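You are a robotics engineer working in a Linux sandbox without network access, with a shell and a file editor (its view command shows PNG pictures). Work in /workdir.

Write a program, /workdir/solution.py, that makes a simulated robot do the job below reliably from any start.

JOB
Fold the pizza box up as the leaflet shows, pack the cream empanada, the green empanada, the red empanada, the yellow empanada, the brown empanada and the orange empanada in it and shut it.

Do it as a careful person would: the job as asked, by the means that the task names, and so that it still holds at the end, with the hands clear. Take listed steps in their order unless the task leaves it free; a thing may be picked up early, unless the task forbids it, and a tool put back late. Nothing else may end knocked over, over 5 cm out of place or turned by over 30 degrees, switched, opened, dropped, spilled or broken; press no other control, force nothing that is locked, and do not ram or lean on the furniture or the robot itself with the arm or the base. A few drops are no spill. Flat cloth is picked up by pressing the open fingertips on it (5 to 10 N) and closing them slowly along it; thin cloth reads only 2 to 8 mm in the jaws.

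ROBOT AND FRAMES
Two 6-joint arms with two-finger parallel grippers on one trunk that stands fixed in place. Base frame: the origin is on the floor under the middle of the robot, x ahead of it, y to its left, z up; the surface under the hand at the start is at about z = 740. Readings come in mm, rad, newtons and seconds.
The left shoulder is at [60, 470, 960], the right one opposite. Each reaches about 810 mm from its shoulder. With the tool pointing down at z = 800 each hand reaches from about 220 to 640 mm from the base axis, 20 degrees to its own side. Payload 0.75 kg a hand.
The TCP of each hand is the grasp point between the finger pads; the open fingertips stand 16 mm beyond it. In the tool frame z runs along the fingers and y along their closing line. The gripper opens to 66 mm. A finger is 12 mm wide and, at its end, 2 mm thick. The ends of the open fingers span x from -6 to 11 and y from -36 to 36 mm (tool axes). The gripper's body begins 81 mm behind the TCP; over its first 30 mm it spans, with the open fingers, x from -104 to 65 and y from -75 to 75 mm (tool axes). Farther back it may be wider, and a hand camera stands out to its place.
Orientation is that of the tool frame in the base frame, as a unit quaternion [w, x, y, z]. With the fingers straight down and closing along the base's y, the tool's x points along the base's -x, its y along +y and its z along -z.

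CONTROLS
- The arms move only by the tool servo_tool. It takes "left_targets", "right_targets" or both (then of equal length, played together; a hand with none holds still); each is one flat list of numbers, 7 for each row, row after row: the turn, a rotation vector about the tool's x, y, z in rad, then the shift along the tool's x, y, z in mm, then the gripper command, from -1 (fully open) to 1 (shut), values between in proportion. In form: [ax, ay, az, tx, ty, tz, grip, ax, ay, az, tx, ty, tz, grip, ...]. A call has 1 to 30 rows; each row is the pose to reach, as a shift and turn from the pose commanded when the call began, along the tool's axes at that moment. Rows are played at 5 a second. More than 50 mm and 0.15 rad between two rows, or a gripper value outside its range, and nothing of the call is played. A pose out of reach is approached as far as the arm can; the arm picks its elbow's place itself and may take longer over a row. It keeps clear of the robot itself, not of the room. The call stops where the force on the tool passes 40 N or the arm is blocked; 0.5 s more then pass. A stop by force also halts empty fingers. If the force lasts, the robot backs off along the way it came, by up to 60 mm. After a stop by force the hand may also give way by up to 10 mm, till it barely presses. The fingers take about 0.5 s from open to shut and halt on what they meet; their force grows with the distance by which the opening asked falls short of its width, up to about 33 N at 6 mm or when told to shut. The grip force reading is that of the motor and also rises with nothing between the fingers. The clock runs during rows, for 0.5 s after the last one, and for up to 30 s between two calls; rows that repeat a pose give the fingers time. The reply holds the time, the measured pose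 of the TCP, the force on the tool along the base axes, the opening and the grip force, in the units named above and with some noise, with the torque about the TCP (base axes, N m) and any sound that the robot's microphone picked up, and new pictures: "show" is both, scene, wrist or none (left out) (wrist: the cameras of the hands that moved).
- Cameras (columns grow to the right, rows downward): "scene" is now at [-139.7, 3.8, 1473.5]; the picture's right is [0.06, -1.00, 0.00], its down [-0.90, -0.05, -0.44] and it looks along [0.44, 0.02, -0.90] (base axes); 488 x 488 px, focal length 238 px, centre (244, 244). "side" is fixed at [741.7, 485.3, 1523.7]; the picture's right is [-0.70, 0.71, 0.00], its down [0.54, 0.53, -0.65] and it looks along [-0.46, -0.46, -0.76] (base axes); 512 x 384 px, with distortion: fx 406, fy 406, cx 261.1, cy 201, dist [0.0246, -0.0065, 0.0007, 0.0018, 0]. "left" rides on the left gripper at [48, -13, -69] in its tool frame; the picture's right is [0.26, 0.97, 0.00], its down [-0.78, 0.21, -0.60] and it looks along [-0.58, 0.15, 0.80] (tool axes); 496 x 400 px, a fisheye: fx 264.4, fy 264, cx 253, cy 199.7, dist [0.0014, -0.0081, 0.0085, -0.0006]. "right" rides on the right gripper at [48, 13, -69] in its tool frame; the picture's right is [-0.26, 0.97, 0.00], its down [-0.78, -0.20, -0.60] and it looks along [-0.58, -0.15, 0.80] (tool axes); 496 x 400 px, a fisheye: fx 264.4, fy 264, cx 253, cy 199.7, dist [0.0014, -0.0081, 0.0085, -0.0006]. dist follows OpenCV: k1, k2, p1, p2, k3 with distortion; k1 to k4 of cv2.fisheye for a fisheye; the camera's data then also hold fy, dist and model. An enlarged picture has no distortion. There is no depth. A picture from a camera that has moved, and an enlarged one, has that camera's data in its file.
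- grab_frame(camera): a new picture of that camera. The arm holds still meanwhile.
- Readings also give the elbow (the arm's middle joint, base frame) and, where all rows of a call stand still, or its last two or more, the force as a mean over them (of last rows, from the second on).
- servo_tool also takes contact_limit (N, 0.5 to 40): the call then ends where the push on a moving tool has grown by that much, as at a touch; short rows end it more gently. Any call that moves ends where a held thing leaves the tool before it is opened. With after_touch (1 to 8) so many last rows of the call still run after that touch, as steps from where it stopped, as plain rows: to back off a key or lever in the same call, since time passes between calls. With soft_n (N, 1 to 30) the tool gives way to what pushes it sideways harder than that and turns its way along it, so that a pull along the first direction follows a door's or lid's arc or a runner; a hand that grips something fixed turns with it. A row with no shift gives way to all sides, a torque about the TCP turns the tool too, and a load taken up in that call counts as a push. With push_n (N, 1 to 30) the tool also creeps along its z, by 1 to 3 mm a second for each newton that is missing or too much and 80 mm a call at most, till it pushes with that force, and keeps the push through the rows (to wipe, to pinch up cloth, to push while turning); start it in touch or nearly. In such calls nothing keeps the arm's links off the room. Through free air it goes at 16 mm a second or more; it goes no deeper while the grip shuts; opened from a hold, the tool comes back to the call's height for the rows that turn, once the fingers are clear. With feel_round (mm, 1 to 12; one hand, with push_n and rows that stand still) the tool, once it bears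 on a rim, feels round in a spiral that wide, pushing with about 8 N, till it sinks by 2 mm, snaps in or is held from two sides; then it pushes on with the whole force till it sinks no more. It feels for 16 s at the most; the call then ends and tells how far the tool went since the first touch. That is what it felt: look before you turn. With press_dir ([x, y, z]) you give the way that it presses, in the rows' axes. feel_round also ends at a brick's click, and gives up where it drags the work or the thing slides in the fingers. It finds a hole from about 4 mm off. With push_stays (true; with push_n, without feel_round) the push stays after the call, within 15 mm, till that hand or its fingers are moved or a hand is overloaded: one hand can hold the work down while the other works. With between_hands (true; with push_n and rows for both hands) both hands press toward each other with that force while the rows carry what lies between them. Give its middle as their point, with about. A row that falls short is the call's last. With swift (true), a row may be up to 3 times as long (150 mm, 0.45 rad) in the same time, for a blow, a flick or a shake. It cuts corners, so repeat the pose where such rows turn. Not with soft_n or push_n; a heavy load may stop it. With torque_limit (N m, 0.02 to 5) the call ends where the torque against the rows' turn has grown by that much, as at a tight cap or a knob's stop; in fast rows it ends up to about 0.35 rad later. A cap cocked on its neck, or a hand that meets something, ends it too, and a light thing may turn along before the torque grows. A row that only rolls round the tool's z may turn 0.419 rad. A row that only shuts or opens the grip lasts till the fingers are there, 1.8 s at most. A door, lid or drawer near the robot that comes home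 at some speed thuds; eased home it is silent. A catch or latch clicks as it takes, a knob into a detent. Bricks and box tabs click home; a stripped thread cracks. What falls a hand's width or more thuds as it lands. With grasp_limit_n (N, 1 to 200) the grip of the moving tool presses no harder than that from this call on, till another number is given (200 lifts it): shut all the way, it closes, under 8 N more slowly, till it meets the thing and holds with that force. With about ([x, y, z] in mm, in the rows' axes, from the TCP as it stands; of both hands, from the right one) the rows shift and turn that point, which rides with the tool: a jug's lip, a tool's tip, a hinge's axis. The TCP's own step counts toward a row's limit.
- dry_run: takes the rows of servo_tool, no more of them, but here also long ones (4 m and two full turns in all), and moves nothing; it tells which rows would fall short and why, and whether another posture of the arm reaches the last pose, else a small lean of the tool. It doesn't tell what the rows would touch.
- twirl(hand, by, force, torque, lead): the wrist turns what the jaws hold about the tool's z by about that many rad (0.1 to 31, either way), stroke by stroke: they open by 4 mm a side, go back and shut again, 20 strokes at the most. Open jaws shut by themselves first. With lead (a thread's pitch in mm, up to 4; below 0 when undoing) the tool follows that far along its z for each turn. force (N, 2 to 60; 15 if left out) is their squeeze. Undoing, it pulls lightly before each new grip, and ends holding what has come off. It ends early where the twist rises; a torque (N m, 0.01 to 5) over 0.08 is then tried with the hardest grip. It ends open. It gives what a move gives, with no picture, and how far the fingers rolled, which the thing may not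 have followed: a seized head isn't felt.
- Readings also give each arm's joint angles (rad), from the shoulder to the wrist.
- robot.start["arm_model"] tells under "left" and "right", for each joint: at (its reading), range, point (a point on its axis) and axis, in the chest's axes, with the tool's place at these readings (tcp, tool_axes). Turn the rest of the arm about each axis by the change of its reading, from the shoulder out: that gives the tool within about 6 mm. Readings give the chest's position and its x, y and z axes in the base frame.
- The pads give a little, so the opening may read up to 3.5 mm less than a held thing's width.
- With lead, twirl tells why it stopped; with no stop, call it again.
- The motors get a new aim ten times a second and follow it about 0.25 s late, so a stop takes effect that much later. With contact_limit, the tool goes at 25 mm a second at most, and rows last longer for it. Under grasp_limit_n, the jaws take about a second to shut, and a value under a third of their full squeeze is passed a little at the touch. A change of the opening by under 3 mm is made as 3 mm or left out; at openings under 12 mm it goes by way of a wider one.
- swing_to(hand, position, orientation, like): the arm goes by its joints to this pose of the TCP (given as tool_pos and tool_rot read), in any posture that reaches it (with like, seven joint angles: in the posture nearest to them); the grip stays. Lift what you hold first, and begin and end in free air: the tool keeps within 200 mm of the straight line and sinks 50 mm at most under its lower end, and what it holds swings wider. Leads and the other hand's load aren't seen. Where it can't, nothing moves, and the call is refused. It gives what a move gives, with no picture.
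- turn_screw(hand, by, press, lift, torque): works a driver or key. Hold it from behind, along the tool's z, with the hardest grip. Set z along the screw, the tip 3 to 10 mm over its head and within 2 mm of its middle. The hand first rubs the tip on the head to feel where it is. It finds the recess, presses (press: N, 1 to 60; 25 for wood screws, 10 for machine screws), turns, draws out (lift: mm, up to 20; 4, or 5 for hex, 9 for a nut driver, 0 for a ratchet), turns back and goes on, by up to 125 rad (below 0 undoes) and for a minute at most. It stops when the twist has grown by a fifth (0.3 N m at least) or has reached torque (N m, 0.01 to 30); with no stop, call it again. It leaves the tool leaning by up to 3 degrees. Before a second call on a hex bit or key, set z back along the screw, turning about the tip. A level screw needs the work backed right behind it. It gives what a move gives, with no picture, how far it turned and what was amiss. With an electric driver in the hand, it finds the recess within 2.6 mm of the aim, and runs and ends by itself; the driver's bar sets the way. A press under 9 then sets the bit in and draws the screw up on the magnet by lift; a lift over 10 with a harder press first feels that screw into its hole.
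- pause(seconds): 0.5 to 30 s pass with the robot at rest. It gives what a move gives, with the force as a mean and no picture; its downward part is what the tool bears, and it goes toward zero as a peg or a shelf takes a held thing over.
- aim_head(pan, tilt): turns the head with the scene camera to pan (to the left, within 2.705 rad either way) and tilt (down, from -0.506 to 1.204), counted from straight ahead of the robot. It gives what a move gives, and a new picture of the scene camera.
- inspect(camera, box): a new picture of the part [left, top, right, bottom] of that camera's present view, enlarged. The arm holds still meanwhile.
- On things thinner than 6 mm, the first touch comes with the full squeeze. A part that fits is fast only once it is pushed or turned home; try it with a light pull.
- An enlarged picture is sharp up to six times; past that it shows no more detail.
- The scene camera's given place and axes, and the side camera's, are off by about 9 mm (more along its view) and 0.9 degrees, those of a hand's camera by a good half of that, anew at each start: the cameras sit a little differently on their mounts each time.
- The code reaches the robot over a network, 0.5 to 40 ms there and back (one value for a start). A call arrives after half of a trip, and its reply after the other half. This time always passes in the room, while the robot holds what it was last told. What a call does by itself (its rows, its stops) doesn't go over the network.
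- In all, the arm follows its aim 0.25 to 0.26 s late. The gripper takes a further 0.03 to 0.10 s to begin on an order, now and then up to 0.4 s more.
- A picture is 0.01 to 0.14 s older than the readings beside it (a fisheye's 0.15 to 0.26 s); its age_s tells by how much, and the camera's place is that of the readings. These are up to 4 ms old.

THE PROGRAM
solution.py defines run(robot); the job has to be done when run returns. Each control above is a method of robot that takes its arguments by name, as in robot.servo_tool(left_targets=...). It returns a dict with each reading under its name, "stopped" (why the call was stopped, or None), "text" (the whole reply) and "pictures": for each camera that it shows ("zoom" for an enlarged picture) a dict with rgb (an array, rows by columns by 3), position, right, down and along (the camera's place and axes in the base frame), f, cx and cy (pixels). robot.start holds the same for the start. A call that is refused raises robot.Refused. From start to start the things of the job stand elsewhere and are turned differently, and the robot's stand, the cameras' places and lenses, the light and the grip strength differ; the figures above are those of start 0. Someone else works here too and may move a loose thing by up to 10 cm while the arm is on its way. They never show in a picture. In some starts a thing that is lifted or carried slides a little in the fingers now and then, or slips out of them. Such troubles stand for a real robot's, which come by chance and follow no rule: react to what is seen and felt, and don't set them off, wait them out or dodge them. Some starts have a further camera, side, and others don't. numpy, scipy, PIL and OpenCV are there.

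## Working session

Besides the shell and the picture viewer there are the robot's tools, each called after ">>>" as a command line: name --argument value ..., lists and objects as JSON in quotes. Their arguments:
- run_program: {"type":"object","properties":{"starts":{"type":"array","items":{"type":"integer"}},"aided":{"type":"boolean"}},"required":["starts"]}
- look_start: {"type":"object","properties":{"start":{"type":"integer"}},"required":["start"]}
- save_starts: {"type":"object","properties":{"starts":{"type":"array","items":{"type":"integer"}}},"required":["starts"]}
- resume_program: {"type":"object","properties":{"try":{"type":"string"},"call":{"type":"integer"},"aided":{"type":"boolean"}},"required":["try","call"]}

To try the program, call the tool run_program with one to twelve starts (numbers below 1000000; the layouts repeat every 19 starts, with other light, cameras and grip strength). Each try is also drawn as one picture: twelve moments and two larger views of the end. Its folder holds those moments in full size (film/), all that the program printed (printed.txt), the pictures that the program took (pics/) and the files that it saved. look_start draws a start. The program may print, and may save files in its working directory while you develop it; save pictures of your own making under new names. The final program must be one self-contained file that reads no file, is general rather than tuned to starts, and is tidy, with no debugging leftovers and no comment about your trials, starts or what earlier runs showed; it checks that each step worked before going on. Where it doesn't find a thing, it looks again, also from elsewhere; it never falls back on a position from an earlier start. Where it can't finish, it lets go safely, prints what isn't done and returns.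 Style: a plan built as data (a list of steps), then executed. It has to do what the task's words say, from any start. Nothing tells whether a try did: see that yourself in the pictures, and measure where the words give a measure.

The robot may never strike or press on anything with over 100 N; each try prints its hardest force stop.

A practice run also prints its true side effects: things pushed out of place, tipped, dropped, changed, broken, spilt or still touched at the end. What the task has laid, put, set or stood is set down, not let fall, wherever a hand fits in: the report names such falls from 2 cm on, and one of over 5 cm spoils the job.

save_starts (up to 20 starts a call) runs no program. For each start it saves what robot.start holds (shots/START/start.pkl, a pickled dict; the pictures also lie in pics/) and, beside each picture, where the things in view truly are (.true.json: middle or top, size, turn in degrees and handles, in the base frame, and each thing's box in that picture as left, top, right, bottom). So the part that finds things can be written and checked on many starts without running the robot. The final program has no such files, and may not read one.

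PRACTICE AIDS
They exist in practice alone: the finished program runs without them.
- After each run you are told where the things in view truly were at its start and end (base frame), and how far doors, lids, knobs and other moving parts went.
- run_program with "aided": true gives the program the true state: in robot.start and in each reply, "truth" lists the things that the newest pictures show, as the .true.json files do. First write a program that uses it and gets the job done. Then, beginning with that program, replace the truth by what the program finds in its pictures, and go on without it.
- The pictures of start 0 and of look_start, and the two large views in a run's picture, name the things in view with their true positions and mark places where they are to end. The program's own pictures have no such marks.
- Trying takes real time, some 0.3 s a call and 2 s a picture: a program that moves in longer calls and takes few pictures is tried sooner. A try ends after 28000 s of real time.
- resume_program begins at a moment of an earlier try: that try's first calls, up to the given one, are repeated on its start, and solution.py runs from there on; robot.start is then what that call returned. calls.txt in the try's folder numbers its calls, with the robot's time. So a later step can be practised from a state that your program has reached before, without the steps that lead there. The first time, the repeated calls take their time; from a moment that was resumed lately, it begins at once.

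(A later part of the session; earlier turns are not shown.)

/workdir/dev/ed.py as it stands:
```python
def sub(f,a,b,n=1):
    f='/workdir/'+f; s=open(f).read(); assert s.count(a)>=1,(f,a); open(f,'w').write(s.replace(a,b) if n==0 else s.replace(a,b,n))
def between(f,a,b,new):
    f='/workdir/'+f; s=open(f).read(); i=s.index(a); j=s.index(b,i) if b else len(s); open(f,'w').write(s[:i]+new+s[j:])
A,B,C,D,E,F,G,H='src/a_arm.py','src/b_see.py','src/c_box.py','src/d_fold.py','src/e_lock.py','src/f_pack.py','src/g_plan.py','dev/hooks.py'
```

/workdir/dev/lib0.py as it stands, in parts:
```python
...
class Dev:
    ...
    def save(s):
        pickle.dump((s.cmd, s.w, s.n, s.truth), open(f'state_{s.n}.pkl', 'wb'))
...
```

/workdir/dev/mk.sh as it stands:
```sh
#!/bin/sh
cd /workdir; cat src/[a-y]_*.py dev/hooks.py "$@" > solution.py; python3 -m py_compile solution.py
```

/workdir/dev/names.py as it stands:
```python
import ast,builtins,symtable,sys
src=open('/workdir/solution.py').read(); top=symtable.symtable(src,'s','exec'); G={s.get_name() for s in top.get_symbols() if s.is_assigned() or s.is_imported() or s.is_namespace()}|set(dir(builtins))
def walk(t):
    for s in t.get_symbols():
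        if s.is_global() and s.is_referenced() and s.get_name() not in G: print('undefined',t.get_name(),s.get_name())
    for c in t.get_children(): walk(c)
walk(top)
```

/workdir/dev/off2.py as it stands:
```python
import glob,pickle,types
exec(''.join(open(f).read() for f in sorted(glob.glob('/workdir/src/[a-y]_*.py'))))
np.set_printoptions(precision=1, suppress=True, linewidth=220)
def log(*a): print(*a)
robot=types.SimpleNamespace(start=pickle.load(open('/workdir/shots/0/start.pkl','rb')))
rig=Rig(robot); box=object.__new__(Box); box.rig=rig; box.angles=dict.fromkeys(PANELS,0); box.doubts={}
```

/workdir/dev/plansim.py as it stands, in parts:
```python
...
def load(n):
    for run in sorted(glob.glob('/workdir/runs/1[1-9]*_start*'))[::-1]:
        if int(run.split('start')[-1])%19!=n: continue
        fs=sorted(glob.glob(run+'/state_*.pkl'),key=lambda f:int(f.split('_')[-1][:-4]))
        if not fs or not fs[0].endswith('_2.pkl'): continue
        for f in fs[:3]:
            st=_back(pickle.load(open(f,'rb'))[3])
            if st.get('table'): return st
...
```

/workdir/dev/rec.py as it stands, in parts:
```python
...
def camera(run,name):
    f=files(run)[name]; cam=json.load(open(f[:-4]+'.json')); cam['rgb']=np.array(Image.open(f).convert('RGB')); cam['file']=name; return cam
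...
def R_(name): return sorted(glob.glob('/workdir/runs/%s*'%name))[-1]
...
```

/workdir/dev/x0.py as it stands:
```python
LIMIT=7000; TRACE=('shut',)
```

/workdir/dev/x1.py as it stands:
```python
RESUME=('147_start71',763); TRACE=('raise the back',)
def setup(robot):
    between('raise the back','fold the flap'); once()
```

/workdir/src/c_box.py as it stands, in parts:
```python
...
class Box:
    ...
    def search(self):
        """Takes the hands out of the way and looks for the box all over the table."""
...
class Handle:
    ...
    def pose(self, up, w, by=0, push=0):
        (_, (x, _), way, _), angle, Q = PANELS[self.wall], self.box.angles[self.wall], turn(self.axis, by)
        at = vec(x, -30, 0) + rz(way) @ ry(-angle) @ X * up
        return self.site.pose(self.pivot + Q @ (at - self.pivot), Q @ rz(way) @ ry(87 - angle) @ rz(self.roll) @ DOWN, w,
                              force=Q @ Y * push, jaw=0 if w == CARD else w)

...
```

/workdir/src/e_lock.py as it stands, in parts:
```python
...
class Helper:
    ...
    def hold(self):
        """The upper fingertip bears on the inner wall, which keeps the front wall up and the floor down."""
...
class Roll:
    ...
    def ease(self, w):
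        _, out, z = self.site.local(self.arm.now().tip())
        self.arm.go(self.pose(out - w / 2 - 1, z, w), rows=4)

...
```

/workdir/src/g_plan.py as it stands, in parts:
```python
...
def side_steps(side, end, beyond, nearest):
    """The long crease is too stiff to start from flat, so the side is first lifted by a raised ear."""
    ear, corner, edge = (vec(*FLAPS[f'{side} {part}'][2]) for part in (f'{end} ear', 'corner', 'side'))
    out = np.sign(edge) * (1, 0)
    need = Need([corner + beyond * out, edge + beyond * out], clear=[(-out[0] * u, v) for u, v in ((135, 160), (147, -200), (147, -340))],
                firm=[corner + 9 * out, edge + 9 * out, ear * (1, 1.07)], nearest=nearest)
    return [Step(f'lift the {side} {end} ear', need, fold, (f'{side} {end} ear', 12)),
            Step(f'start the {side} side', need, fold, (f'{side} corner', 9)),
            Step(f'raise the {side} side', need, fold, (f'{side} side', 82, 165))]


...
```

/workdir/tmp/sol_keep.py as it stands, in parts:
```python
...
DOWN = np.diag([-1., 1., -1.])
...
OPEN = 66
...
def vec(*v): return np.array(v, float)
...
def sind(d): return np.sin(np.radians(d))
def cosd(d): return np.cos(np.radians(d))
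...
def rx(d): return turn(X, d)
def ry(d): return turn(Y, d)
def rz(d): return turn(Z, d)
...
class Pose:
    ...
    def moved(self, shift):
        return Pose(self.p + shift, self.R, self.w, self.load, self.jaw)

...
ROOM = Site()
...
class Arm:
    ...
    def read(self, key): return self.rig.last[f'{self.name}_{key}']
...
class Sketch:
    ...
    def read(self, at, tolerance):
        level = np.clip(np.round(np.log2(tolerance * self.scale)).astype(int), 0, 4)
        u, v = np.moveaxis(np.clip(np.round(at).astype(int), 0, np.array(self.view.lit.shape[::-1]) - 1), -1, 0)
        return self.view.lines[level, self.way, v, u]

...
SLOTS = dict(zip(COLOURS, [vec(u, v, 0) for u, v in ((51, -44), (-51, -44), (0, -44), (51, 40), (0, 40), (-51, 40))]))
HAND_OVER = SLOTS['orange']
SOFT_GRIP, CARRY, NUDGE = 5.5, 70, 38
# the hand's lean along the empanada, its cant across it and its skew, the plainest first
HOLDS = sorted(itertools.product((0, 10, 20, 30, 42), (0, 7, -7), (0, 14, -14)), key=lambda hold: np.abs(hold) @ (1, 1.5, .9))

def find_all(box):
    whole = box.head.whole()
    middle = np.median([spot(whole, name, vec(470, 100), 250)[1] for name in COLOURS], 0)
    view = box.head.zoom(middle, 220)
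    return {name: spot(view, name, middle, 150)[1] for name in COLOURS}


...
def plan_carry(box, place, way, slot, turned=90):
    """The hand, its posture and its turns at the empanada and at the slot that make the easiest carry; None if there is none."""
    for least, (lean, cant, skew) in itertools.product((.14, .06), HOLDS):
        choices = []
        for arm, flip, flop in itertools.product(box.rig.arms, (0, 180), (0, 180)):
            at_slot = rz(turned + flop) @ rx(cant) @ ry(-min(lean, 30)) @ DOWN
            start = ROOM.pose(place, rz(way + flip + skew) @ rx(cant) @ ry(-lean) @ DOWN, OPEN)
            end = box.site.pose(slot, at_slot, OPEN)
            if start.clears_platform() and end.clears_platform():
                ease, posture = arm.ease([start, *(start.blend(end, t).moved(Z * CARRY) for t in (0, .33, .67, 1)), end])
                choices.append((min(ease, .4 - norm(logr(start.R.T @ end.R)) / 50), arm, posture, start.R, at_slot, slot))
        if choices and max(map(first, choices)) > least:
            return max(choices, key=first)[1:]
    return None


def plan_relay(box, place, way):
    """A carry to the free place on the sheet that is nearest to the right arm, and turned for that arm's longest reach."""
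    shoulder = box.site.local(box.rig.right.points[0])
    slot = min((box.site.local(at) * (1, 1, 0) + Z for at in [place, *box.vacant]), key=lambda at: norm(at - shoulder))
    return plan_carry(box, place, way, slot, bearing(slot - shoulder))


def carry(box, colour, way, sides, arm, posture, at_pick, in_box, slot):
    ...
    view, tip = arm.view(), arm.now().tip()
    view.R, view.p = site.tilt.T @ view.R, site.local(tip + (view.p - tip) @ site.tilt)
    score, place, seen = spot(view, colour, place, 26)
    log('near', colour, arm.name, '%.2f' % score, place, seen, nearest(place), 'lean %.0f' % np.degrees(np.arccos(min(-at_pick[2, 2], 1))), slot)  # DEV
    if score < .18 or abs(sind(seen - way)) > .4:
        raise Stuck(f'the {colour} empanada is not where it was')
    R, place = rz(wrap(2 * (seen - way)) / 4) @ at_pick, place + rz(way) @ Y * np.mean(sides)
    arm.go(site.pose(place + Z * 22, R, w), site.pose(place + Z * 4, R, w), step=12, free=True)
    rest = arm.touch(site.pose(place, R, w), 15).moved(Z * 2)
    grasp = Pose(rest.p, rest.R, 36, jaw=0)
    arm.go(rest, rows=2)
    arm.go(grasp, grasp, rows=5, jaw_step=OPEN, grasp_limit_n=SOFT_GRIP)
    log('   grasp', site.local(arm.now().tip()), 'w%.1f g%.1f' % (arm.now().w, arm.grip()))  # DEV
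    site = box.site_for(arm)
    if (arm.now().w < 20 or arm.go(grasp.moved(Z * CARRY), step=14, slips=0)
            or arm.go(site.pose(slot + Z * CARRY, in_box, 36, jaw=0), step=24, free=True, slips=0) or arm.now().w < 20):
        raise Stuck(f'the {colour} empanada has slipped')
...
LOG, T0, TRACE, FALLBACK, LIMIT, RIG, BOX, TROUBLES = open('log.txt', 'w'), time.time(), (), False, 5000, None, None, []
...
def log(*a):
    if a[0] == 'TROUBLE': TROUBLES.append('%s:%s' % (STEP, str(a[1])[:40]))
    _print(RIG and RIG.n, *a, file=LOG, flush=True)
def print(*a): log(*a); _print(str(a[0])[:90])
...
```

View /workdir/tmp/m.png

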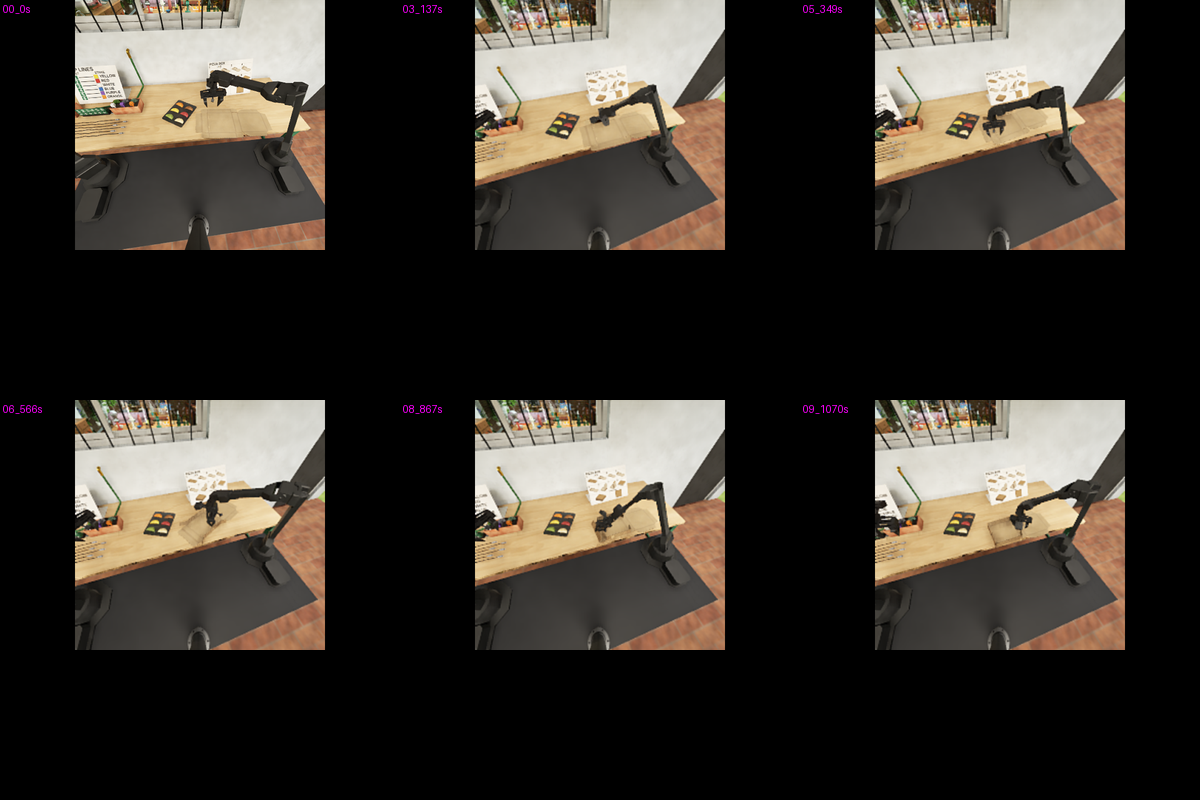

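```bash
cd /workdir; sed -n '1,/^class Ear/p' src/d_fold.py; grep -a "near side\|near corner" runs/147_start74/log.txt | cut -c1-175 | grep -av "STEP"
```

```text
# ---------------------------------------------------------------- raising a flap that lies on the table

# name: the crease, the panel whose edge the finger works on, and a point of that edge
FLAPS = {
    'far back ear': ('far back ear', 'far back ear', (128, -158)),
    'far corner': ('far side', 'far back ear', (148, -138)),
    'far side': ('far side', 'far side', (149, -20)),
    'near front ear': ('near front ear', 'near front ear', (-128, 163)),
    'near corner': ('near side', 'near front ear', (-148, 140)),
    'near side': ('near side', 'near side', (-149, 45)),
    'inner': ('inner', 'inner', (0, 207.3)),
    'far wing': ('far wing', 'far wing', (137, -295)),
    'near wing': ('near wing', 'near wing', (-137, -295)),
}


class Flap:
    """Folds with one hand: one fingertip holds the card down inside the crease, the other works on the flap's edge."""

    def __init__(self, box, name):
        self.box, self.arm, self.name = box, box.rig.right, name
        self.crease, self.panel, self.edge = FLAPS[name]
        self.way, self.raised = PANELS[self.crease][2], 200 * sind(box.angles['back']) * ('wing' in name)
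        self.locate()
        self.home, choices = None, []
        for self.inner, self.cant in itertools.product((1, -1), (9, -9, 20, -20)):
            poses = [self.pose(0, lean, 46) for lean in range(-8, 49, 7)]
            ease, posture = self.arm.ease(poses)
            choices.append((min(ease, .45) + .01 * ease - .003 * abs(self.cant) - .2 * (not poses[0].clears_platform()),
                            self.inner, self.cant, posture))
        ease, self.inner, self.cant, self.posture = max(choices, key=first)
        if ease < -.3:
            raise Stuck(f'the {name} is out of reach')

    def locate(self):
        """Finds the place on the crease that lies across from the edge's point; returns the angle at which that point stands."""
        (R, t), way = panel_frames({**self.box.angles, 'back': 0, 'lid': 0})[self.panel], rz(self.way)
        edge = R @ vec(*self.edge, -CARD / 2) + t
        out, _, rise = (edge - vec(*PANELS[self.crease][1], -CARD / 2)) @ way
        self.place, self.width = (edge - out * way[:, 0])[:2], np.hypot(out, rise)
        self.site = self.at_crease()
        return bearing((out, rise))

    def at_crease(self):
        return self.box.site_for(self.arm).sub((*self.place, 0), self.way)

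    def attitude(self, lean):
        """The tool is canted and skewed a little so that the lowest corner of the outer finger leads."""
        return ry(-lean) @ rz(-9 * np.sign(self.cant)) @ rx(self.cant) @ rz(90 * self.inner) @ DOWN

    def pose(self, inside, lean, w, press=0, pull=0, moment=0, jaw=None, z=0):
        return self.site.pose((-inside, 0, z + 5 * abs(sind(self.cant))), self.attitude(lean), w, self.inner,
                              (-pull, 0, -press), (0, -moment, 0), jaw)

    def sight(self):
        """Returns the angle at which the flap's edge stands."""
        self.box.sight(self.arm, self.place, rz(self.way) @ self.attitude(0), self.posture, 170 + self.raised / 2)
        angle = self.locate()
        self.home = self.box.site.origin if self.home is None else self.home
        return angle

    def hover(self, inside, z):
        self.arm.go(self.pose(inside, 0, OPEN, z=z + self.raised), free=True)
        if not self.box.look(self.arm, (3, 3, 2, .7, .7, .5), .32):
            raise Stuck('the box is not where it was')
        self.site = self.at_crease()

    def settle(self, pose=None):
        self.arm.settle(self.site, self.inner, pose)

    def land(self, inside, lean):
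        self.arm.go(self.pose(inside, lean, OPEN, z=7), free=True)
        self.arm.stick = .5
        self.press_down(inside, lean, OPEN)

    def press_down(self, inside, lean, w):
        for z in range(0, -18, -3):
            self.arm.go(self.pose(inside, lean, w, 13, z=z), step=5)
            if self.arm.force()[2] > 8:
                break
        self.settle(self.pose(inside, lean, w, 13))

    def lean(self):
        across = (self.arm.now().R[:, 1] * -self.inner) @ self.site.tilt @ self.site.axes
        return bearing(across[::2]) - bearing((self.attitude(0)[:, 1] * -self.inner)[::2])

    def share(self):
        """The part of the hand's push that the inner fingertip bears."""
        force, moment = self.arm.force() @ self.site.axes, self.arm.read('moment') @ self.site.axes
        return .5 + (1000 * moment[1] + TIP[2] * force[0]) / max(force[2], 10) / self.arm.now().w

    def catch(self, inside):
        """Slides the outer fingertip over the table till it pushes the blank, then sets the inner one down; returns the lean."""
        arm = self.arm

        def sliding(out, lean=-8, z=0, press=0, pull=0):
            return self.pose(inside - out, lean, OPEN, press, pull, -press * OPEN / 1000, z=z - CARD - OPEN * sind(lean))
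        arm.go(sliding(9, z=7), free=True)
        arm.stick = .5
        for z in range(0, -18, -3):
            arm.go(sliding(9, z=z, press=8), step=5)
            if arm.force()[2] > 6:
                break
        self.site.origin[2] += arm.now().p[2] - sliding(9).p[2]
        arm.go(sliding(9, press=7, pull=5), sliding(-6, press=7, pull=5), step=4)
        self.settle(sliding(-6, press=7))
        self.log = 'c'  # DEV
        arm.go(sliding(-6, -6.5, press=16), rows=2)
        for lean in np.arange(-5, 3, .7):
            arm.go(self.pose(inside + 6, lean, OPEN, 30, moment=-.8), rows=2)
            if self.share() > .45:
                break
        self.log += ' %.1f:%.2f' % (lean, self.share())  # DEV
        self.settle(self.pose(inside, lean, OPEN, 30, moment=-.8))
        return lean

    def stroke(self, angle):
        """Pinches the flap's edge and rolls the hand inward, so that the edge is carried up on the pad.

        A stiff crease needs more push on the edge than one fingertip's friction gives, so the blank is dragged along as well."""
        arm, n = self.arm, self.width
        rise, inside = n * sind(angle), OPEN - n * cosd(angle)
        push, grip, dragged = (20, 10, 4) if self.name.endswith(' ear') else (26, 14, 13) if angle > 8 else (29, 15, 17)

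        def span(roll):
            return inside * cosd(roll) + np.sqrt(max(n * n - (rise + inside * sind(roll)) ** 2, 1)) - 2 * sind(roll)

        def rolled(roll, squeeze=14):
            w = span(roll) + slack
            return self.pose(inside + min(roll, dragged), level + roll, w, press, min(2 * roll, .7 * dragged),
                             min(dragged / 20 - .4, roll / 5 - .8), w - squeeze)
        self.hover(inside - 9, 25 + rise)
        level = self.catch(inside)
        press, done, slack = 30, 0, -1
        arm.go(rolled(0, 5), rows=4, grasp_limit_n=min(grip, 11))
        self.log += ' w%.0f g%.0f F%.0f,%.0f' % (arm.now().w, arm.grip(), *(arm.force() @ self.site.axes)[::2])  # DEV
        for roll in (4, 10, 19, 30, 44)[:4 if 'corner' in self.name else 5]:
            force = (arm.force() - arm.rub() + arm.rub(rolled(done), rolled(roll))) @ self.site.axes
            press += np.clip(push - 2 * (roll > 25) - force[2], -8, 7 if done < 5 else 3)
            slack = arm.now().w - span(done)
            stopped = arm.go(*map(rolled, np.linspace(done + .3, roll, 3)), jaw_step=70, slips=0, grasp_limit_n=min(grip, 9 + roll if roll < 25 else 11))
            self.log += ' |%.0f w%.0f g%.0f F%.0f,%.0f' % (roll, arm.now().w - span(roll), arm.grip(), *(arm.force() @ self.site.axes)[::2])  # DEV
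            if stopped or arm.grip() < 3:
                break
            done = roll
        self.let_go(inside)

    def flatten(self, angle, end):
        """Closes the jaws over a flap that stands high enough to slide up the pad."""
        n = self.width
        inside = 60 - n * cosd(angle) - angle / 15
        flat = end > 170 and inside > n + 4.5
        inside = min(n + 7 * flat, inside)
        self.hover(inside, 16 + n * sind(angle))
        self.land(inside, 0)
        self.log = ''  # DEV
        self.press_over(inside, angle, min(end, 155 if flat else 120 + 52 * inside / n), flat)
        self.let_go(inside)

    def press_over(self, inside, angle, end, flat=False):
        """Closes the jaws and leans in, so that the outer pad lays the flap over; flat presses it right down."""
        arm, n, way = self.arm, self.width, []
        for fold in np.linspace(angle, end, 20):
            lean = max(np.clip((fold - 65) * .8, 0, 40), min(.6 * (fold - angle), 1.3 * (46 - angle), 20))
            on_edge = n * sind(fold - lean) > inside * sind(lean) and fold - lean < 90
            w = inside * cosd(lean) + n * cosd(fold - lean) if on_edge else 0
            w = min(max(w, inside * sind(fold) / sind(fold - lean) * (fold - lean > 45)), OPEN)
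            way.append((inside, lean, w - 3 * (fold < 80), 22, 8))
        for first_row in range(0, 20, 4):
            if arm.go(*(self.pose(*to) for to in way[first_row:first_row + 4]), grasp_limit_n=200):
                return
            self.log += ' %.0f,%.0f' % (*(arm.force() @ self.site.axes)[::2],)  # DEV
            self.settle()
        self.log = 'flatten to %.0f d%.0f w%.0f/%.0f g%.0f F' % (end, inside, arm.now().w, arm.goal.w, arm.grip()) + self.log  # DEV
        for lean in (25, 15, 5) if flat else ():
            arm.go(self.pose(inside, lean, 21, 24, 3))
        self.box.rig.call('pause', seconds=5)

    def let_go(self, inside):
        """Opens the jaws, slides the blank back to where it lay at first and lifts the hand."""
        arm, lean, w = self.arm, self.lean(), self.arm.now().w
        self.settle(self.pose(inside, lean, w, 7))
        arm.go(arm.goal, rows=2)
        arm.stick, lean = 1, max(lean, 25) if w < 30 else lean
        way = [self.pose(inside, lean, min(OPEN, w + 15), 10), self.pose(inside, 10, OPEN, 12)]
        self.site.origin = vec(*(self.at_crease().origin + self.home - self.box.site.origin)[:2], self.site.origin[2]) + 3 * self.site.axes[:, 0]
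        arm.go(*way, self.pose(inside, 6, OPEN, 12, -4), self.pose(inside, 0, OPEN, z=3),
               self.pose(inside, 0, OPEN, z=self.width + 15 + self.raised), step=18, jaw_step=7, turn_step=7, free=True, grasp_limit_n=200)


def fold(box, name, wanted, end=0, tries=6):
    """Bends a flap over as far as the end angle, again and again till it stays at the wanted one."""
    flap = Flap(box, name)
    angle = flap.sight()
    for least in (27, 27, 22, 27, 22, 22)[:tries]:
        if box.angles[flap.crease] > wanted:
            return
        low = angle < least or not end
        for crease in {flap.crease, flap.panel}:
            box.doubts[crease] = (max(box.angles[crease] - 20, 0), min(box.angles[crease] + (44 if low else 76), 115))
        if 'side' in name and not low:
            box.doubts.update({name.replace('side', ear): (-50, 40) for ear in ('front ear', 'back ear')})
        if low:
            flap.stroke(angle)
        else:
            flap.flatten(angle, end)
        before, angle = angle, flap.sight()
        log(name, flap.log, '=> %.0f' % angle, brief())  # DEV
        if before > wanted - 8 and end:
            end += 8
    if box.angles[flap.crease] <= wanted:
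        raise Stuck(f'the {name} does not stay up')


# ---------------------------------------------------------------- turning an ear in

class Ear:
258 near corner c -5.0:1.13 w66 g12 F1,22 |4 w-10 g12 F6,25 |10 w-9 g13 F16,34 |19 w-8 g13 F14,27 |30 w-7 g12 F15,26 => 28 [445 -246 9 t0] fs=91 ns=9 ffe=-33 nfe=25 fbe=-33'
287 near side c -2.2:1.08 w62 g6 F-1,22 |4 w-4 g11 F13,29 |10 w-5 g13 F13,26 |19 w-5 g13 F13,28 |30 w-4 g11 F16,28 |44 w-3 g9 F15,27 => 28 [447 -238 12 t0] fs=91 ns=28 ffe=-33
303 near side  6,13 11,20 16,26 12,31 => 32 [481 -224 18 t0] fs=91 ns=33 ffe=-33 nfe=24 fbe=-33'
324 near side flatten to 139 d18 w14/12 g7 F 9,15 11,18 11,18 11,24 14,25 => 69 [449 -227 27 t0] fs=91 ns=68 ffe=-32 nfe=18 fbe=-33'
341 near side flatten to 162 d38 w15/14 g9 F 9,19 12,22 15,27 13,17 13,24 => 81 [453 -235 28 t0] fs=90 ns=81 ffe=-32 nfe=2 fbe=-33'
358 near side flatten to 165 d47 w20/15 g11 F 7,17 11,22 13,22 10,21 14,27 => 90 [447 -238 29 t0] fs=90 ns=90 ffe=-32 nfe=-28 fbe=-33' nbe=-28
```

```bash
cd /workdir; cat > dev/g.py <<'EOF'
import glob,sys,re
for run in sys.argv[1:]:
  for r in sorted(glob.glob('/workdir/runs/%s*'%run)):
    try: L=open(r+'/log.txt').read().split('\n')
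    except: continue
    out=''
    for l in L:
        m=re.search(r' near (\w+) (left|right) .*lean (\d+)',l)
        if m: out+=' | %s %s%s'%(m[1][0],m[2][0].upper(),m[3])
        m=re.search(r'grasp \[.* ([\d.]+) *\] w([\d.]+)',l)
        if m: out+=' z%.0f w%.0f'%(float(m[1])-740,float(m[2]))
        m=re.search(r' set \[.*\] w([\d.]+)',l)
        if m: out+='>%.0f'%float(m[1])
        if 'TROUBLE' in l and 'empanada' in l: out+=' X'
    if out: print(r.split('start')[-1],out)
EOF
python3 dev/g.py 145 147; grep -a -A12 "near cream" runs/147_start75/log.txt | cut -c1-150 | head -8; python3 -c "
import json
for t in json.load(open('/workdir/shots/18/pics/000_scene.true.json')):
    if t['name'] in ('empanada','baking sheet'): print({k:v for k,v in t.items() if k!='box'})
" | cut -c1-200; sed -n '905,925p' runs/147_start75/calls.txt | cut -c1-60 | tr '\n' ';'
```

```text
62  | c L31 z19 w29 X | c L31 z14 w35 X | c L31 z15 w35>35 | g L20 z8 w33>33 | r L30 z9 w35>35 | y L10 z6 w35>35 z8 w34>34 | o L12 z10 w34>34
84  | c R20 z4 w34>34 | g R42 z8 w36>36 | r R0 z5 w34>34 | y R30 z4 w35>35 | b R0 z5 w33>34 | o R20 z4 w34>34
68  | c L30 z4 w38>37 | g L20 z4 w36>36 | r L30 z4 w34>34 | y L10 z4 w0 X | y L10 z5 w35>35 | b L0 z3 w35>35 | o L0 z4 w35>35
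69  | c R42 z8 w34>34 | g R31 z7 w34>34 | r L20 z8 w33>33 | r R0 z4 w35>35 | y L30 z8 w34>34 | b L20 z6 w34>34 | o L10 z7 w33>33
72  | c L31 z13 w34>34 | g L20 z9 w33>33 | r L30 z9 w34>33 | y L10 z7 w34>34 | b L31 z12 w35>34 | o L12 z12 w37>37
74  | c L30 z8 w36>36 | g L20 z7 w35>35 | r L21 z9 w37>37 | y L12 z8 w37>37 X X X X
75  | c L31 z19 w30 X | c L31 z17 w31 X | c L31 z17 w31 X | c L31 z20 w29 X
76  | c L31 z14 w35>35 | g L10 z7 w34>34 | r L20 z8 w35>35 | y L10 z7 w35>35 | b L0 z10 w35>35 | o L0 z6 w35>35
83  | c L0 z6 w35>35 | c R0 z-0 w35>35 | g L30 z8 w35>35 | r L31 z12 w35>35 | y L20 z8 w35>35 | b L7 z10 w34>34 | o L12 z12 w35>35
92  | c R30 z9 w35>35 | g R0 z6 w35>35 | r L10 z8 w34>34 | r R0 z6 w35>35 | y L30 z10 w35>35 | b L20 z8 w35>35 | o L10 z9 w35>35
906 near cream left 0.80 [450. 182. 750.] 135 true-[11. -4.  4.] yaw 134 tilt 0 lean 31 [-51.  40.   0.]
911    grasp [453.1 182.  758.9] w29.5 g3.7
912    ! stopped in row 4 (left hand): the held thing left the tool; the commanded pose is now the measured one
912 TROUBLE the cream empanada has slipped
913 STEP pack the cream empanada 1 sim 1390 real 2403 [336 -185 5 t0] fs=91 ns=89 fw=92 nw=90 flap=52 front=89 top=88 inner=91 back=20 ffe=90 nfe=90 f
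917    track 0.72  [ 329. -184.] 6 err [-6.7  1.1] 1.1
918 find cream 24 0.75 [446. 180. 750.] 135 true-[12. -3.  4.] yaw 135 tilt 0
919    track 0.72  [ 329. -184.] 6 err [-6.7  1.3] 1.1
905 1376.9 s pause;906 1376.9 s grab_frame;907 1378.5 s servo_tool;908 1379.2 s servo_tool;909 1380.1 s servo_tool;910 1381.0 s servo_tool;911 1385.7 s servo_tool;912 1387.5 s servo_tool;913 1390.2 s servo_tool;914 1391.2 s servo_tool;915 1392.8 s swing_to;916 1393.5 s servo_tool;917 1393.5 s inspect;918 1394.5 s inspect;919 1394.7 s inspect;920 1397.8 s swing_to;921 1398.7 s servo_tool;922 1399.8 s servo_tool;923 1400.9 s pause;924 1400.9 s grab_frame;925 1402.5 s servo_tool;Traceback (most recent call last):
  File "<string>", line 4, in <module>
    if t['name'] in ('empanada','baking sheet'): print({k:v for k,v in t.items() if k!='box'})
       ~^^^^^^^^
TypeError: string indices must be integers, not 'str'
```

```bash
cd /workdir; python3 dev/m.py 149_start75 2 560 973 975; python3 -c "
import json
d=json.load(open('/workdir/shots/18/pics/000_scene.true.json'))
d=d if isinstance(d,list) else next(v for v in d.values() if isinstance(v,list) and isinstance(v[0],dict))
for t in d:
    if t['name'] in ('empanada','baking sheet'): print({k:v for k,v in t.items() if k in('centre','size','yaw')})
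" | cut -c1-200
```

```text
/workdir/runs/149_start75 2
{'centre': [460.0, 176.0, 754.0], 'size': [76.0, 41.0, 21.0], 'yaw': 134.0}
{'centre': [524.0, 101.0, 754.0], 'size': [76.0, 41.0, 21.0], 'yaw': 124.0}
{'centre': [401.0, 126.0, 754.0], 'size': [76.0, 41.0, 21.0], 'yaw': 127.0}
{'centre': [465.0, 50.0, 754.0], 'size': [76.0, 41.0, 21.0], 'yaw': 137.0}
{'centre': [341.0, 75.0, 754.0], 'size': [76.0, 41.0, 21.0], 'yaw': 135.0}
{'centre': [405.0, 0.0, 754.0], 'size': [76.0, 41.0, 21.0], 'yaw': 126.0}
{'centre': [434.0, 89.0, 744.0], 'size': [200.0, 260.0, 8.0], 'yaw': 130.0}
```

View /workdir/tmp/m.png

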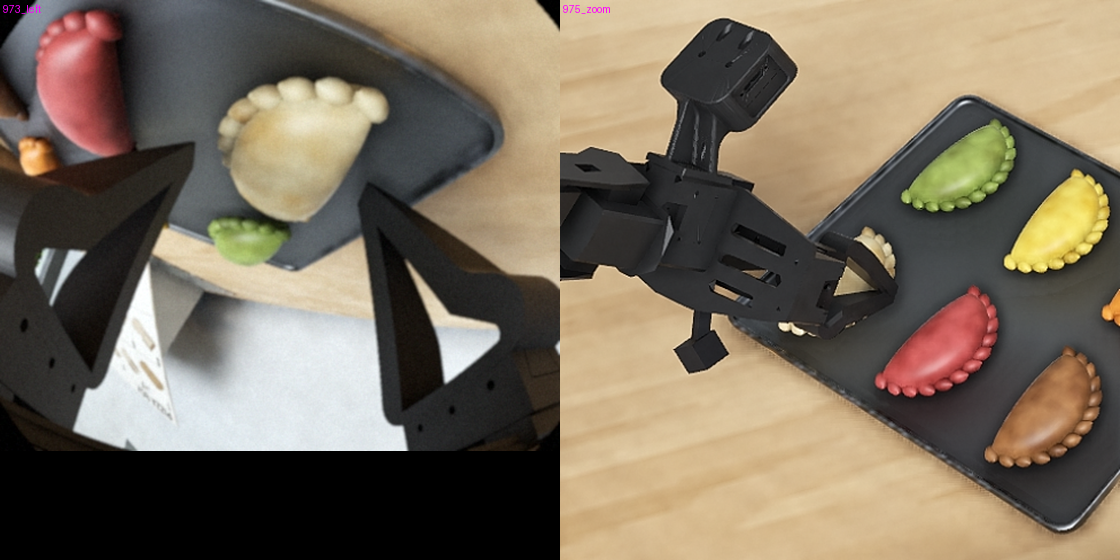

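```bash
cd /workdir; cat > dev/g.py <<'EOF'
import glob,sys,re,numpy as np
def V(s): return np.array([float(x) for x in s.split()])
for run in sys.argv[1:]:
  for r in sorted(glob.glob('/workdir/runs/%s*'%run)):
    try: L=open(r+'/log.txt').read().split('\n')
    except: continue
    out=''; st=0
    for l in L:
        m=re.search(r' near (\w+) (left|right) .*lean (\d+) \[(.*)\]',l)
        if m: out+=' | %s %s%s'%(m[1][0],m[2][0].upper(),m[3]); slot=V(m[4]); sg=1 if m[2]=='left' else -1
        m=re.search(r'grasp \[.* ([\d.]+) *\] w([\d.]+)',l)
        if m: out+=' z%.0f w%.0f'%(float(m[1])-740,float(m[2]))
        m=re.search(r' set \[.*\] w([\d.]+)',l)
        if m: st=1
        m=re.search(r' find \w+ \d+ [\d.]+ \[(.*?)\] \d+ true-\[(.*?)\]',l)
        if m and st==1: p=V(m[1])+V(m[2]); st=2
        m=re.search(r'track [\d.]+ +\[(.*?)\] (-?\d+) err \[(.*?)\] (\S+)',l)
        if m and st==2:
            c=V(m[1])-V(m[3]); a=np.radians(float(m[2])-float(m[4])); d=p[:2]-c; st=0
            out+=' (%+.0f,%+.0f)'%(sg*(d@[-np.sin(a),np.cos(a)]-slot[1]),d@[np.cos(a),np.sin(a)]-slot[0])
        if 'TROUBLE' in l and 'empanada' in l: out+=' X'
    if out: print(r.split('start')[-1],out)
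EOF
python3 dev/g.py 145 147; sed -n '/^def half_moon/,/^class Table/p' src/b_see.py
```

```text
62  | c L31 z19 w29 X | c L31 z14 w35 X | c L31 z15 w35 (-1,+2) | g L20 z8 w33 (-2,+0) | r L30 z9 w35 (-2,-1) | y L10 z6 w35 (-6,+3) z8 w34 (-4,-50) | o L12 z10 w34 (-2,-0)
84  | c R20 z4 w34 (+0,-4) | g R42 z8 w36 (-6,+4) | r R0 z5 w34 (+3,+0) | y R30 z4 w35 (-1,+3) | b R0 z5 w33 (+1,+1) | o R20 z4 w34 (-1,+0)
68  | c L30 z4 w38 (-11,+4) | g L20 z4 w36 (-4,+3) | r L30 z4 w34 (-6,+1) | y L10 z4 w0 X | y L10 z5 w35 (-2,+0) | b L0 z3 w35 (+5,-4) | o L0 z4 w35 (-1,+1)
69  | c R42 z8 w34 (+5,-3) | g R31 z7 w34 (+2,+5) | r L20 z8 w33 (+2,+2) | r R0 z4 w35 (+2,-2) | y L30 z8 w34 (-5,+2) | b L20 z6 w34 (-1,+1) | o L10 z7 w33 (+3,-0)
72  | c L31 z13 w34 (+0,+5) | g L20 z9 w33 (-1,+2) | r L30 z9 w34 (-0,+1) | y L10 z7 w34 (-4,-0) | b L31 z12 w35 (-2,+3) | o L12 z12 w37 (-1,+3)
74  | c L30 z8 w36 (+3,+3) | g L20 z7 w35 (+0,+6) | r L21 z9 w37 (-2,+3) | y L12 z8 w37 (-5,+4) X X X X
75  | c L31 z19 w30 X | c L31 z17 w31 X | c L31 z17 w31 X | c L31 z20 w29 X
76  | c L31 z14 w35 (-8,+3) | g L10 z7 w34 (-6,+0) | r L20 z8 w35 (-1,-2) | y L10 z7 w35 (-1,-1) | b L0 z10 w35 (-3,-3) | o L0 z6 w35 (+6,-3)
83  | c L0 z6 w35 (-0,+0) | c R0 z-0 w35 (-2,-3) | g L30 z8 w35 (-5,+5) | r L31 z12 w35 (-8,+2) | y L20 z8 w35 (+0,-1) | b L7 z10 w34 (-1,-1) | o L12 z12 w35 (-8,-0)
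92  | c R30 z9 w35 (-0,-2) | g R0 z6 w35 (+3,-1) | r L10 z8 w34 (+3,+2) | r R0 z6 w35 (-1,-2) | y L30 z10 w35 (-6,+2) | b L20 z8 w35 (-1,+2) | o L10 z9 w35 (-2,+1)
def half_moon(points, way):
    """How deep these points, counted from an empanada's middle, lie within its outline."""
    u, v, _ = np.moveaxis(points @ rz(way), -1, 0)
    return np.minimum(v + 20.5, 38.5 - np.hypot(u, v + 17))


def spot(view, colour, near, within):
    """The best half moon of this colour about a place: how well it fits, its middle and the way of its straight edge."""
    span = np.arange(-within - 48, within + 49, 2)
    places = grid(near[0] + span, near[1] + span, TABLE + 10)
    alike = np.exp(-(((view.sample(view.tones, places) - COLOURS[colour]) * (.35, 1, 1)) ** 2).sum(2) / .035).astype(np.float32)
    best = (-1, near, 0)
    for way in range(0, 360, 5):
        depth = half_moon(grid(*[np.arange(-48, 49, 2)] * 2, 0), way)
        inside, ring = np.clip(depth, 0, 2), np.clip(4 - np.abs(depth + 4), 0, 2)
        scores = cv2.matchTemplate(alike, (inside / inside.sum() - ring / ring.sum()).astype(np.float32), cv2.TM_CCORR)
        if scores.max() > best[0]:
            best = (scores.max(), places[24:, 24:][np.unravel_index(scores.argmax(), scores.shape)], way)
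    return best


class Table:
```

```bash
cd /workdir; cat runs/149_start75/printed.txt | cut -c1-300 | head; python3 - <<'EOF'
from PIL import Image
a=Image.open('/workdir/runs/149_start75/pics/975_zoom.png').convert('RGB'); k=a.width/560
a=a.crop([int(k*v) for v in (170,190,370,370)]).resize((600,540),Image.LANCZOS).point(lambda v:int(255*(v/255)**.55))
import glob
exec(open('/workdir/dev/rec.py').read())
run=R_('147_start75'); b=Image.fromarray(camera(run,'906_left')['rgb'])
M=Image.new('RGB',(1100,540)); M.paste(a,(0,0)); M.paste(b,(600,0)); M.save('/workdir/tmp/m.png')
EOF
```

```text
(no output)
```

View /workdir/tmp/m.png

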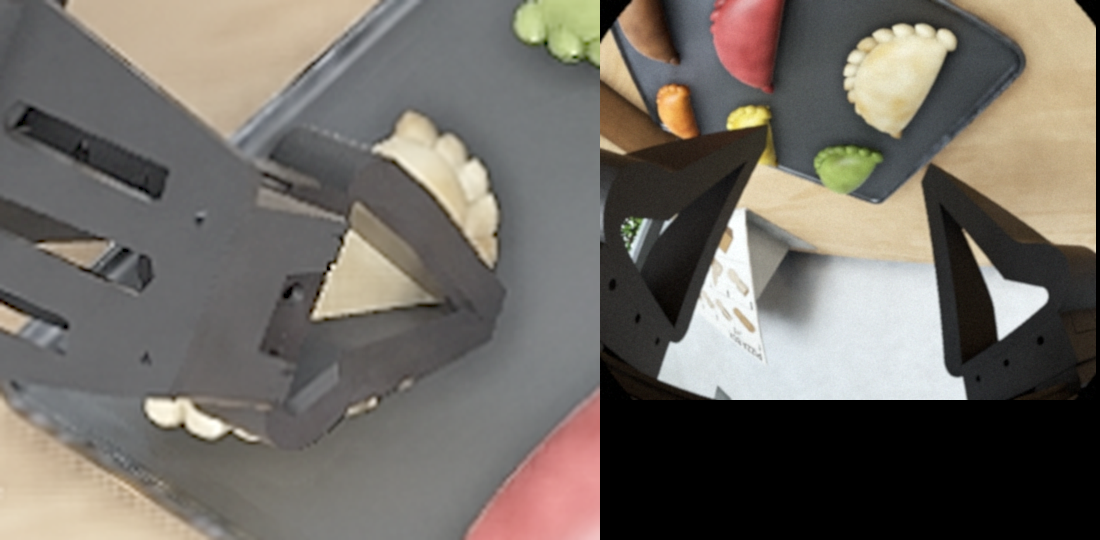

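```bash
cd /workdir; cat > /tmp/e.py <<'EOF'
exec(open('dev/ed.py').read())
between(F,"# the hand's lean along","\n\ndef find_all",'''# the hand's lean along the empanada, its cant across it, its skew and its cant in the box; the plainest come first, and a cant that
# lifts a finger over the low crimp comes late
HOLDS = sorted(itertools.product((0, 10, 20, 30, 42, 52), (0, 7, -7), (0, 14, -14, 25, -25), (0, 8, -8)),
               key=lambda hold: np.abs(hold) @ (1, 3.5, 1, .8) + 1.5 * hold[1])
''')
sub(F,"for least, (lean, cant, skew) in","for least, (lean, cant, skew, cant_there) in")
sub(F,"rz(turned + flop) @ rx(cant) @","rz(turned + flop) @ rx(cant_there) @")
sub(F,"rz(way + flip + skew) @ rx(cant) @ ry(-lean)","rz(way + skew) @ rx(cant) @ rz(flip) @ ry(-lean)")
sub(F,"15).moved(Z * 2)","15).moved(Z * (2 - 12 * abs(R[2, 1])))")
sub(G,"((135, 160), (147, -200), (147, -340))","((120, 215), (135, 160), (147, -200), (147, -340))")
EOF
python3 /tmp/e.py; sh dev/mk.sh dev/x1.py; (timeout 570 python3 dev/plansim.py > tmp/plansim.txt 2>&1 &) ; cat > /tmp/a.py <<'EOF'
exec(open('/workdir/dev/rec.py').read())
import time
def show(p):
    if not p: return None
    arm,_,R,S,slot=p; return arm.name[0],'lean %.0f cant %.0f there %.0f'%(np.degrees(np.arcsin(-R[2,0])),np.degrees(np.arcsin(R[2,1])),np.degrees(np.arcsin(S[2,1]))),slot.round()
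for run,n,cases in (('147_start74',981,[('brown',(613,31),245),('brown',(630,45),245),('orange',(575,105),245)]),('147_start75',913,[('cream',(450,182),135),('green',(524,101),124)])):
    load(run,n)
    for c,p,w in cases:
        t=time.time(); p=vec(*p,750); print(c,p,show(plan_carry(box,p,w,SLOTS[c]) or plan_carry(box,p,w,HAND_OVER) or plan_relay(box,p,w)),'%.1fs'%(time.time()-t))
EOF
python3 /tmp/a.py
```

```text
brown [613.  31. 750.] None 6.0s
brown [630.  45. 750.] None 5.2s
orange [575. 105. 750.] ('l', 'lean 20 cant 7 there 0', array([-51.,  40.,   0.])) 0.8s
cream [450. 182. 750.] ('l', 'lean 30 cant 0 there 0', array([-51.,  40.,   0.])) 1.8s
green [524. 101. 750.] ('l', 'lean 30 cant 0 there 0', array([-51.,  40.,   0.])) 1.8s
```

```bash
cd /workdir; cat > /tmp/a.py <<'EOF'
exec(open('/workdir/dev/rec.py').read())
load('147_start74',981)
print(rig.right.length,rig.right.hand,rig.right.points[1],rig.right.limits.round(2).tolist())
for lean in (0,10,20,30,42,52,62,70):
    out=[]
    for z in (750,820):
        r=max([r for r in range(400,900,5) if rig.right.ease([ROOM.pose((60+r*cosd(40),-470+r*sind(40),z),rz(40)@ry(-lean)@DOWN,OPEN)])[0]>.06] or [0]); out.append(r)
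    print(lean,out)
p=vec(613,31,750)
for arm in rig.arms:
    ok=[(l,c,s,f) for l in (0,10,20,30,42,52,60) for c in (0,7,-7,14,-14,20,-20) for s in (0,14,-14,25,-25,40,-40) for f in (0,180) if arm.ease([ROOM.pose(p+Z*z,rz(245+s)@rx(c)@rz(f)@ry(-l)@DOWN,OPEN) for z in (0,70)])[0]>.06]
    print(arm.name,sorted(ok,key=lambda h:np.abs(h)@(1,3.5,1,0))[:8])
EOF
python3 /tmp/a.py; python3 - <<'EOF'
import json,glob,numpy as np
for n in range(19):
    d=json.load(open('/workdir/shots/%d/pics/000_scene.true.json'%n))
    d=next(v for v in d.values() if isinstance(v,list) and isinstance(v[0],dict))
    es=[t for t in d if t['name']=='empanada']
    def f(t,y):
        v=np.array(t['centre'][:2])-(60,y); return int(np.hypot(*v)),int(abs((np.degrees(np.arctan2(v[1],v[0]))-t['yaw']+90)%180-90))
    t=max(es,key=lambda t:min(f(t,470)[0],f(t,-470)[0])); print(n,f(t,470),f(t,-470),end=' | ')
EOF
```

```text
605.8475438888755 199.76320982603372 [  60.  -470.1  960. ] [[-3.05, 3.05], [-1.82, 1.22], [0.03, 3.11], [-3.05, 3.05], [-1.83, 2.2], [-3.05, 3.05]]
0 [585, 585]
10 [620, 625]
20 [655, 665]
30 [685, 700]
42 [715, 735]
52 [730, 755]
62 [730, 770]
70 [725, 770]
left [(42, 14, 40, 0), (52, 14, 40, 0), (60, 14, 40, 0), (42, 20, 40, 0), (52, 20, 40, 0), (60, 20, 40, 0)]
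right []
0 (470, 40) (747, 58) | 1 (563, 74) (726, 12) | 2 (590, 24) (732, 65) | 3 (667, 40) (882, 33) | 4 (597, 60) (832, 38) | 5 (612, 62) (791, 20) | 6 (588, 85) (729, 5) | 7 (605, 67) (758, 19) | 8 (630, 72) (621, 25) | 9 (536, 56) (787, 34) | 10 (626, 47) (723, 40) | 11 (618, 75) (834, 3) | 12 (672, 35) (688, 52) | 13 (689, 33) (661, 54) | 14 (631, 63) (607, 35) | 15 (636, 67) (740, 26) | 16 (556, 55) (630, 49) | 17 (701, 77) (705, 18) | 18 (592, 17) (735, 73) | 
```

```bash
cd /workdir; sleep 200; cat tmp/plansim.txt | sed 's/ rfwo[^ ]*//; s/ sbts[^ !]*L[0-9]*//' | tr '\n' ';'; cat > dev/x1.py <<'EOF'
RESUME=('147_start75',913); TRACE=('shut',)
def setup(robot):
    between('pack the cream')
EOF
sh dev/mk.sh dev/x1.py; python3 dev/names.py
```

```text
 0  sns:(396,-124,-7)e0.12 moves 9; 1  moves 7; 2  moves 11; 3  moves 7; 4  moves 6; 5  moves 9; 6  moves 11; 7  moves 12; 8  bbwu:d(356,-300,4)!19/0L712 sbts:d(356,-284,-8)!27/0L706 moves 15; 9  moves 8;10  moves 14;11  moves 8;12  moves 9;13  tnbei:d(436,-252,-16)!0/22 bbwu:dsd(348,-196,8)!2/10L612 sbts:sd(332,-172,4)!7/0L585 moves 16;14  bbwu:(364,-228,4)!9/0L650 sbts:d(332,-220,4)!14/0L629 moves 11;15  moves 8;16  moves 12;17  moves 11;18  sbts:sd(332,-180,4)!8/1L593 moves 11;
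```

>>> resume_program --try "147_start75" --call 913 --aided true

```text
start 75: the program ran to its end; ended at 1733 s after 269 calls; force stops 0; side effects: none; picture: runs/151_start75/film.png
truly, at the start (base frame, mm): pizza box middle [383.0, -314.0, 741.0], turned 170.0 degrees; empanada middle [460.0, 176.0, 754.0], turned 135.0 degrees; pizza box inside top [383.0, -316.0, 743.0], turned 170.0 degrees; empanada middle [524.0, 101.0, 754.0], turned 125.0 degrees; empanada middle [401.0, 126.0, 754.0], turned 128.0 degrees; empanada middle [465.0, 50.0, 754.0], turned 138.0 degrees; empanada middle [341.0, 75.0, 754.0], turned 136.0 degrees; empanada middle [405.0, 0.0, 754.0], turned 127.0 degrees; baking sheet middle [434.0, 89.0, 744.0], turned 131.0 degrees; pizza box front wall middle [405.0, -185.0, 741.0], turned to -0.0 degrees (shut 90.0, open 0.0); pizza box wall top middle [410.0, -158.0, 741.0], turned to 0.0 degrees (shut 90.0, open 0.0); pizza box inner wall middle [414.0, -132.0, 741.0], turned to 0.0 degrees (shut 90.0, open 0.0); pizza box left front ear middle [529.0, -205.0, 741.0], turned to -0.0 degrees (shut 90.0, open 0.0); pizza box left side middle [507.0, -336.0, 741.0], turned to 0.0 degrees (shut 90.0, open 0.0); pizza box right front ear middle [282.0, -162.0, 741.0], turned to -0.0 degrees (shut 90.0, open 0.0); pizza box right side middle [259.0, -293.0, 741.0], turned to 0.0 degrees (shut 90.0, open 0.0)
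truly, at the end (base frame, mm): pizza box middle [326.0, -196.0, 741.0], turned -174.0 degrees; empanada middle [381.0, -244.0, 753.0], turned 97.0 degrees; pizza box inside top [326.0, -197.0, 743.0], turned -174.0 degrees; empanada middle [281.0, -245.0, 753.0], turned 96.0 degrees; empanada middle [333.0, -243.0, 753.0], turned 101.0 degrees; empanada middle [376.0, -150.0, 753.0], turned 98.0 degrees; empanada middle [321.0, -158.0, 753.0], turned 98.0 degrees; empanada middle [271.0, -160.0, 753.0], turned -84.0 degrees; right succulent trough middle [485.0, 535.0, 798.0], turned -90.0 degrees; pizza box right back ear middle [262.0, -306.0, 766.0], turned to 89.4 degrees (shut 90.0, open 0.0); pizza box back wall middle [337.0, -303.0, 766.0], turned to 87.5 degrees (shut 90.0, open 0.0); baking sheet middle [433.0, 91.0, 744.0], turned 130.0 degrees; pizza box left back ear middle [411.0, -291.0, 765.0], turned to 89.4 degrees (shut 90.0, open 0.0)
truly, parts that move: pizza box front wall turns from 90 (shut) to 0 (open) degrees: -0 at the start, -0 to 89.4 on the way, 89.4 at the end; pizza box wall top turns from 90 (shut) to 0 (open) degrees: 0 at the start, 0 to 88.3 on the way, 87.8 at the end; pizza box inner wall turns from 90 (shut) to 0 (open) degrees: 0 at the start, 0 to 91.3 on the way, 91.3 at the end; pizza box left front ear turns from 90 (shut) to 0 (open) degrees: -0 at the start, -0 to 89.6 on the way, 89.6 at the end; pizza box left side turns from 90 (shut) to 0 (open) degrees: 0 at the start, 0 to 90.7 on the way, 90 at the end; pizza box right front ear turns from 90 (shut) to 0 (open) degrees: -0 at the start, -0 to 89.6 on the way, 89.6 at the end; pizza box right side turns from 90 (shut) to 0 (open) degrees: 0 at the start, 0 to 89.6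 on the way, 89.6 at the end; pizza box lid flap turns from 90 (shut) to 0 (open) degrees: 52.4 at the start, 52.3 to 105.7 on the way, 85.3 at the end
0 troubles
```

```bash
cd /workdir; python3 dev/g.py 151; tail -2 runs/151_start75/log.txt | cut -c1-200; sh dev/mk.sh dev/x0.py; python3 dev/names.py
```

```text
75  | c L30 z9 w36 (-2,+2) | c R0 z4 w33 (+10,-3) | g L30 z9 w35 (-5,+3) | g R0 z6 w34 (+2,+2) | r R42 z10 w36 (+4,+2) | y L30 z9 w35 (-1,+4) | b R12 z11 w35 (+4,-1) | o R0 z5 w34 (-1,+1)
1176    measure back 88/88 lid 95/? flap 95/85 BAD
1182 END sim 1733 real 553 [326 -196 6 t0] fs=90 ns=90 fw=91 nw=89 flap=85' front=89' top=88' inner=91' back=88 lid=94 ffe=90' nfe=90' fbe=89 nbe=89
```

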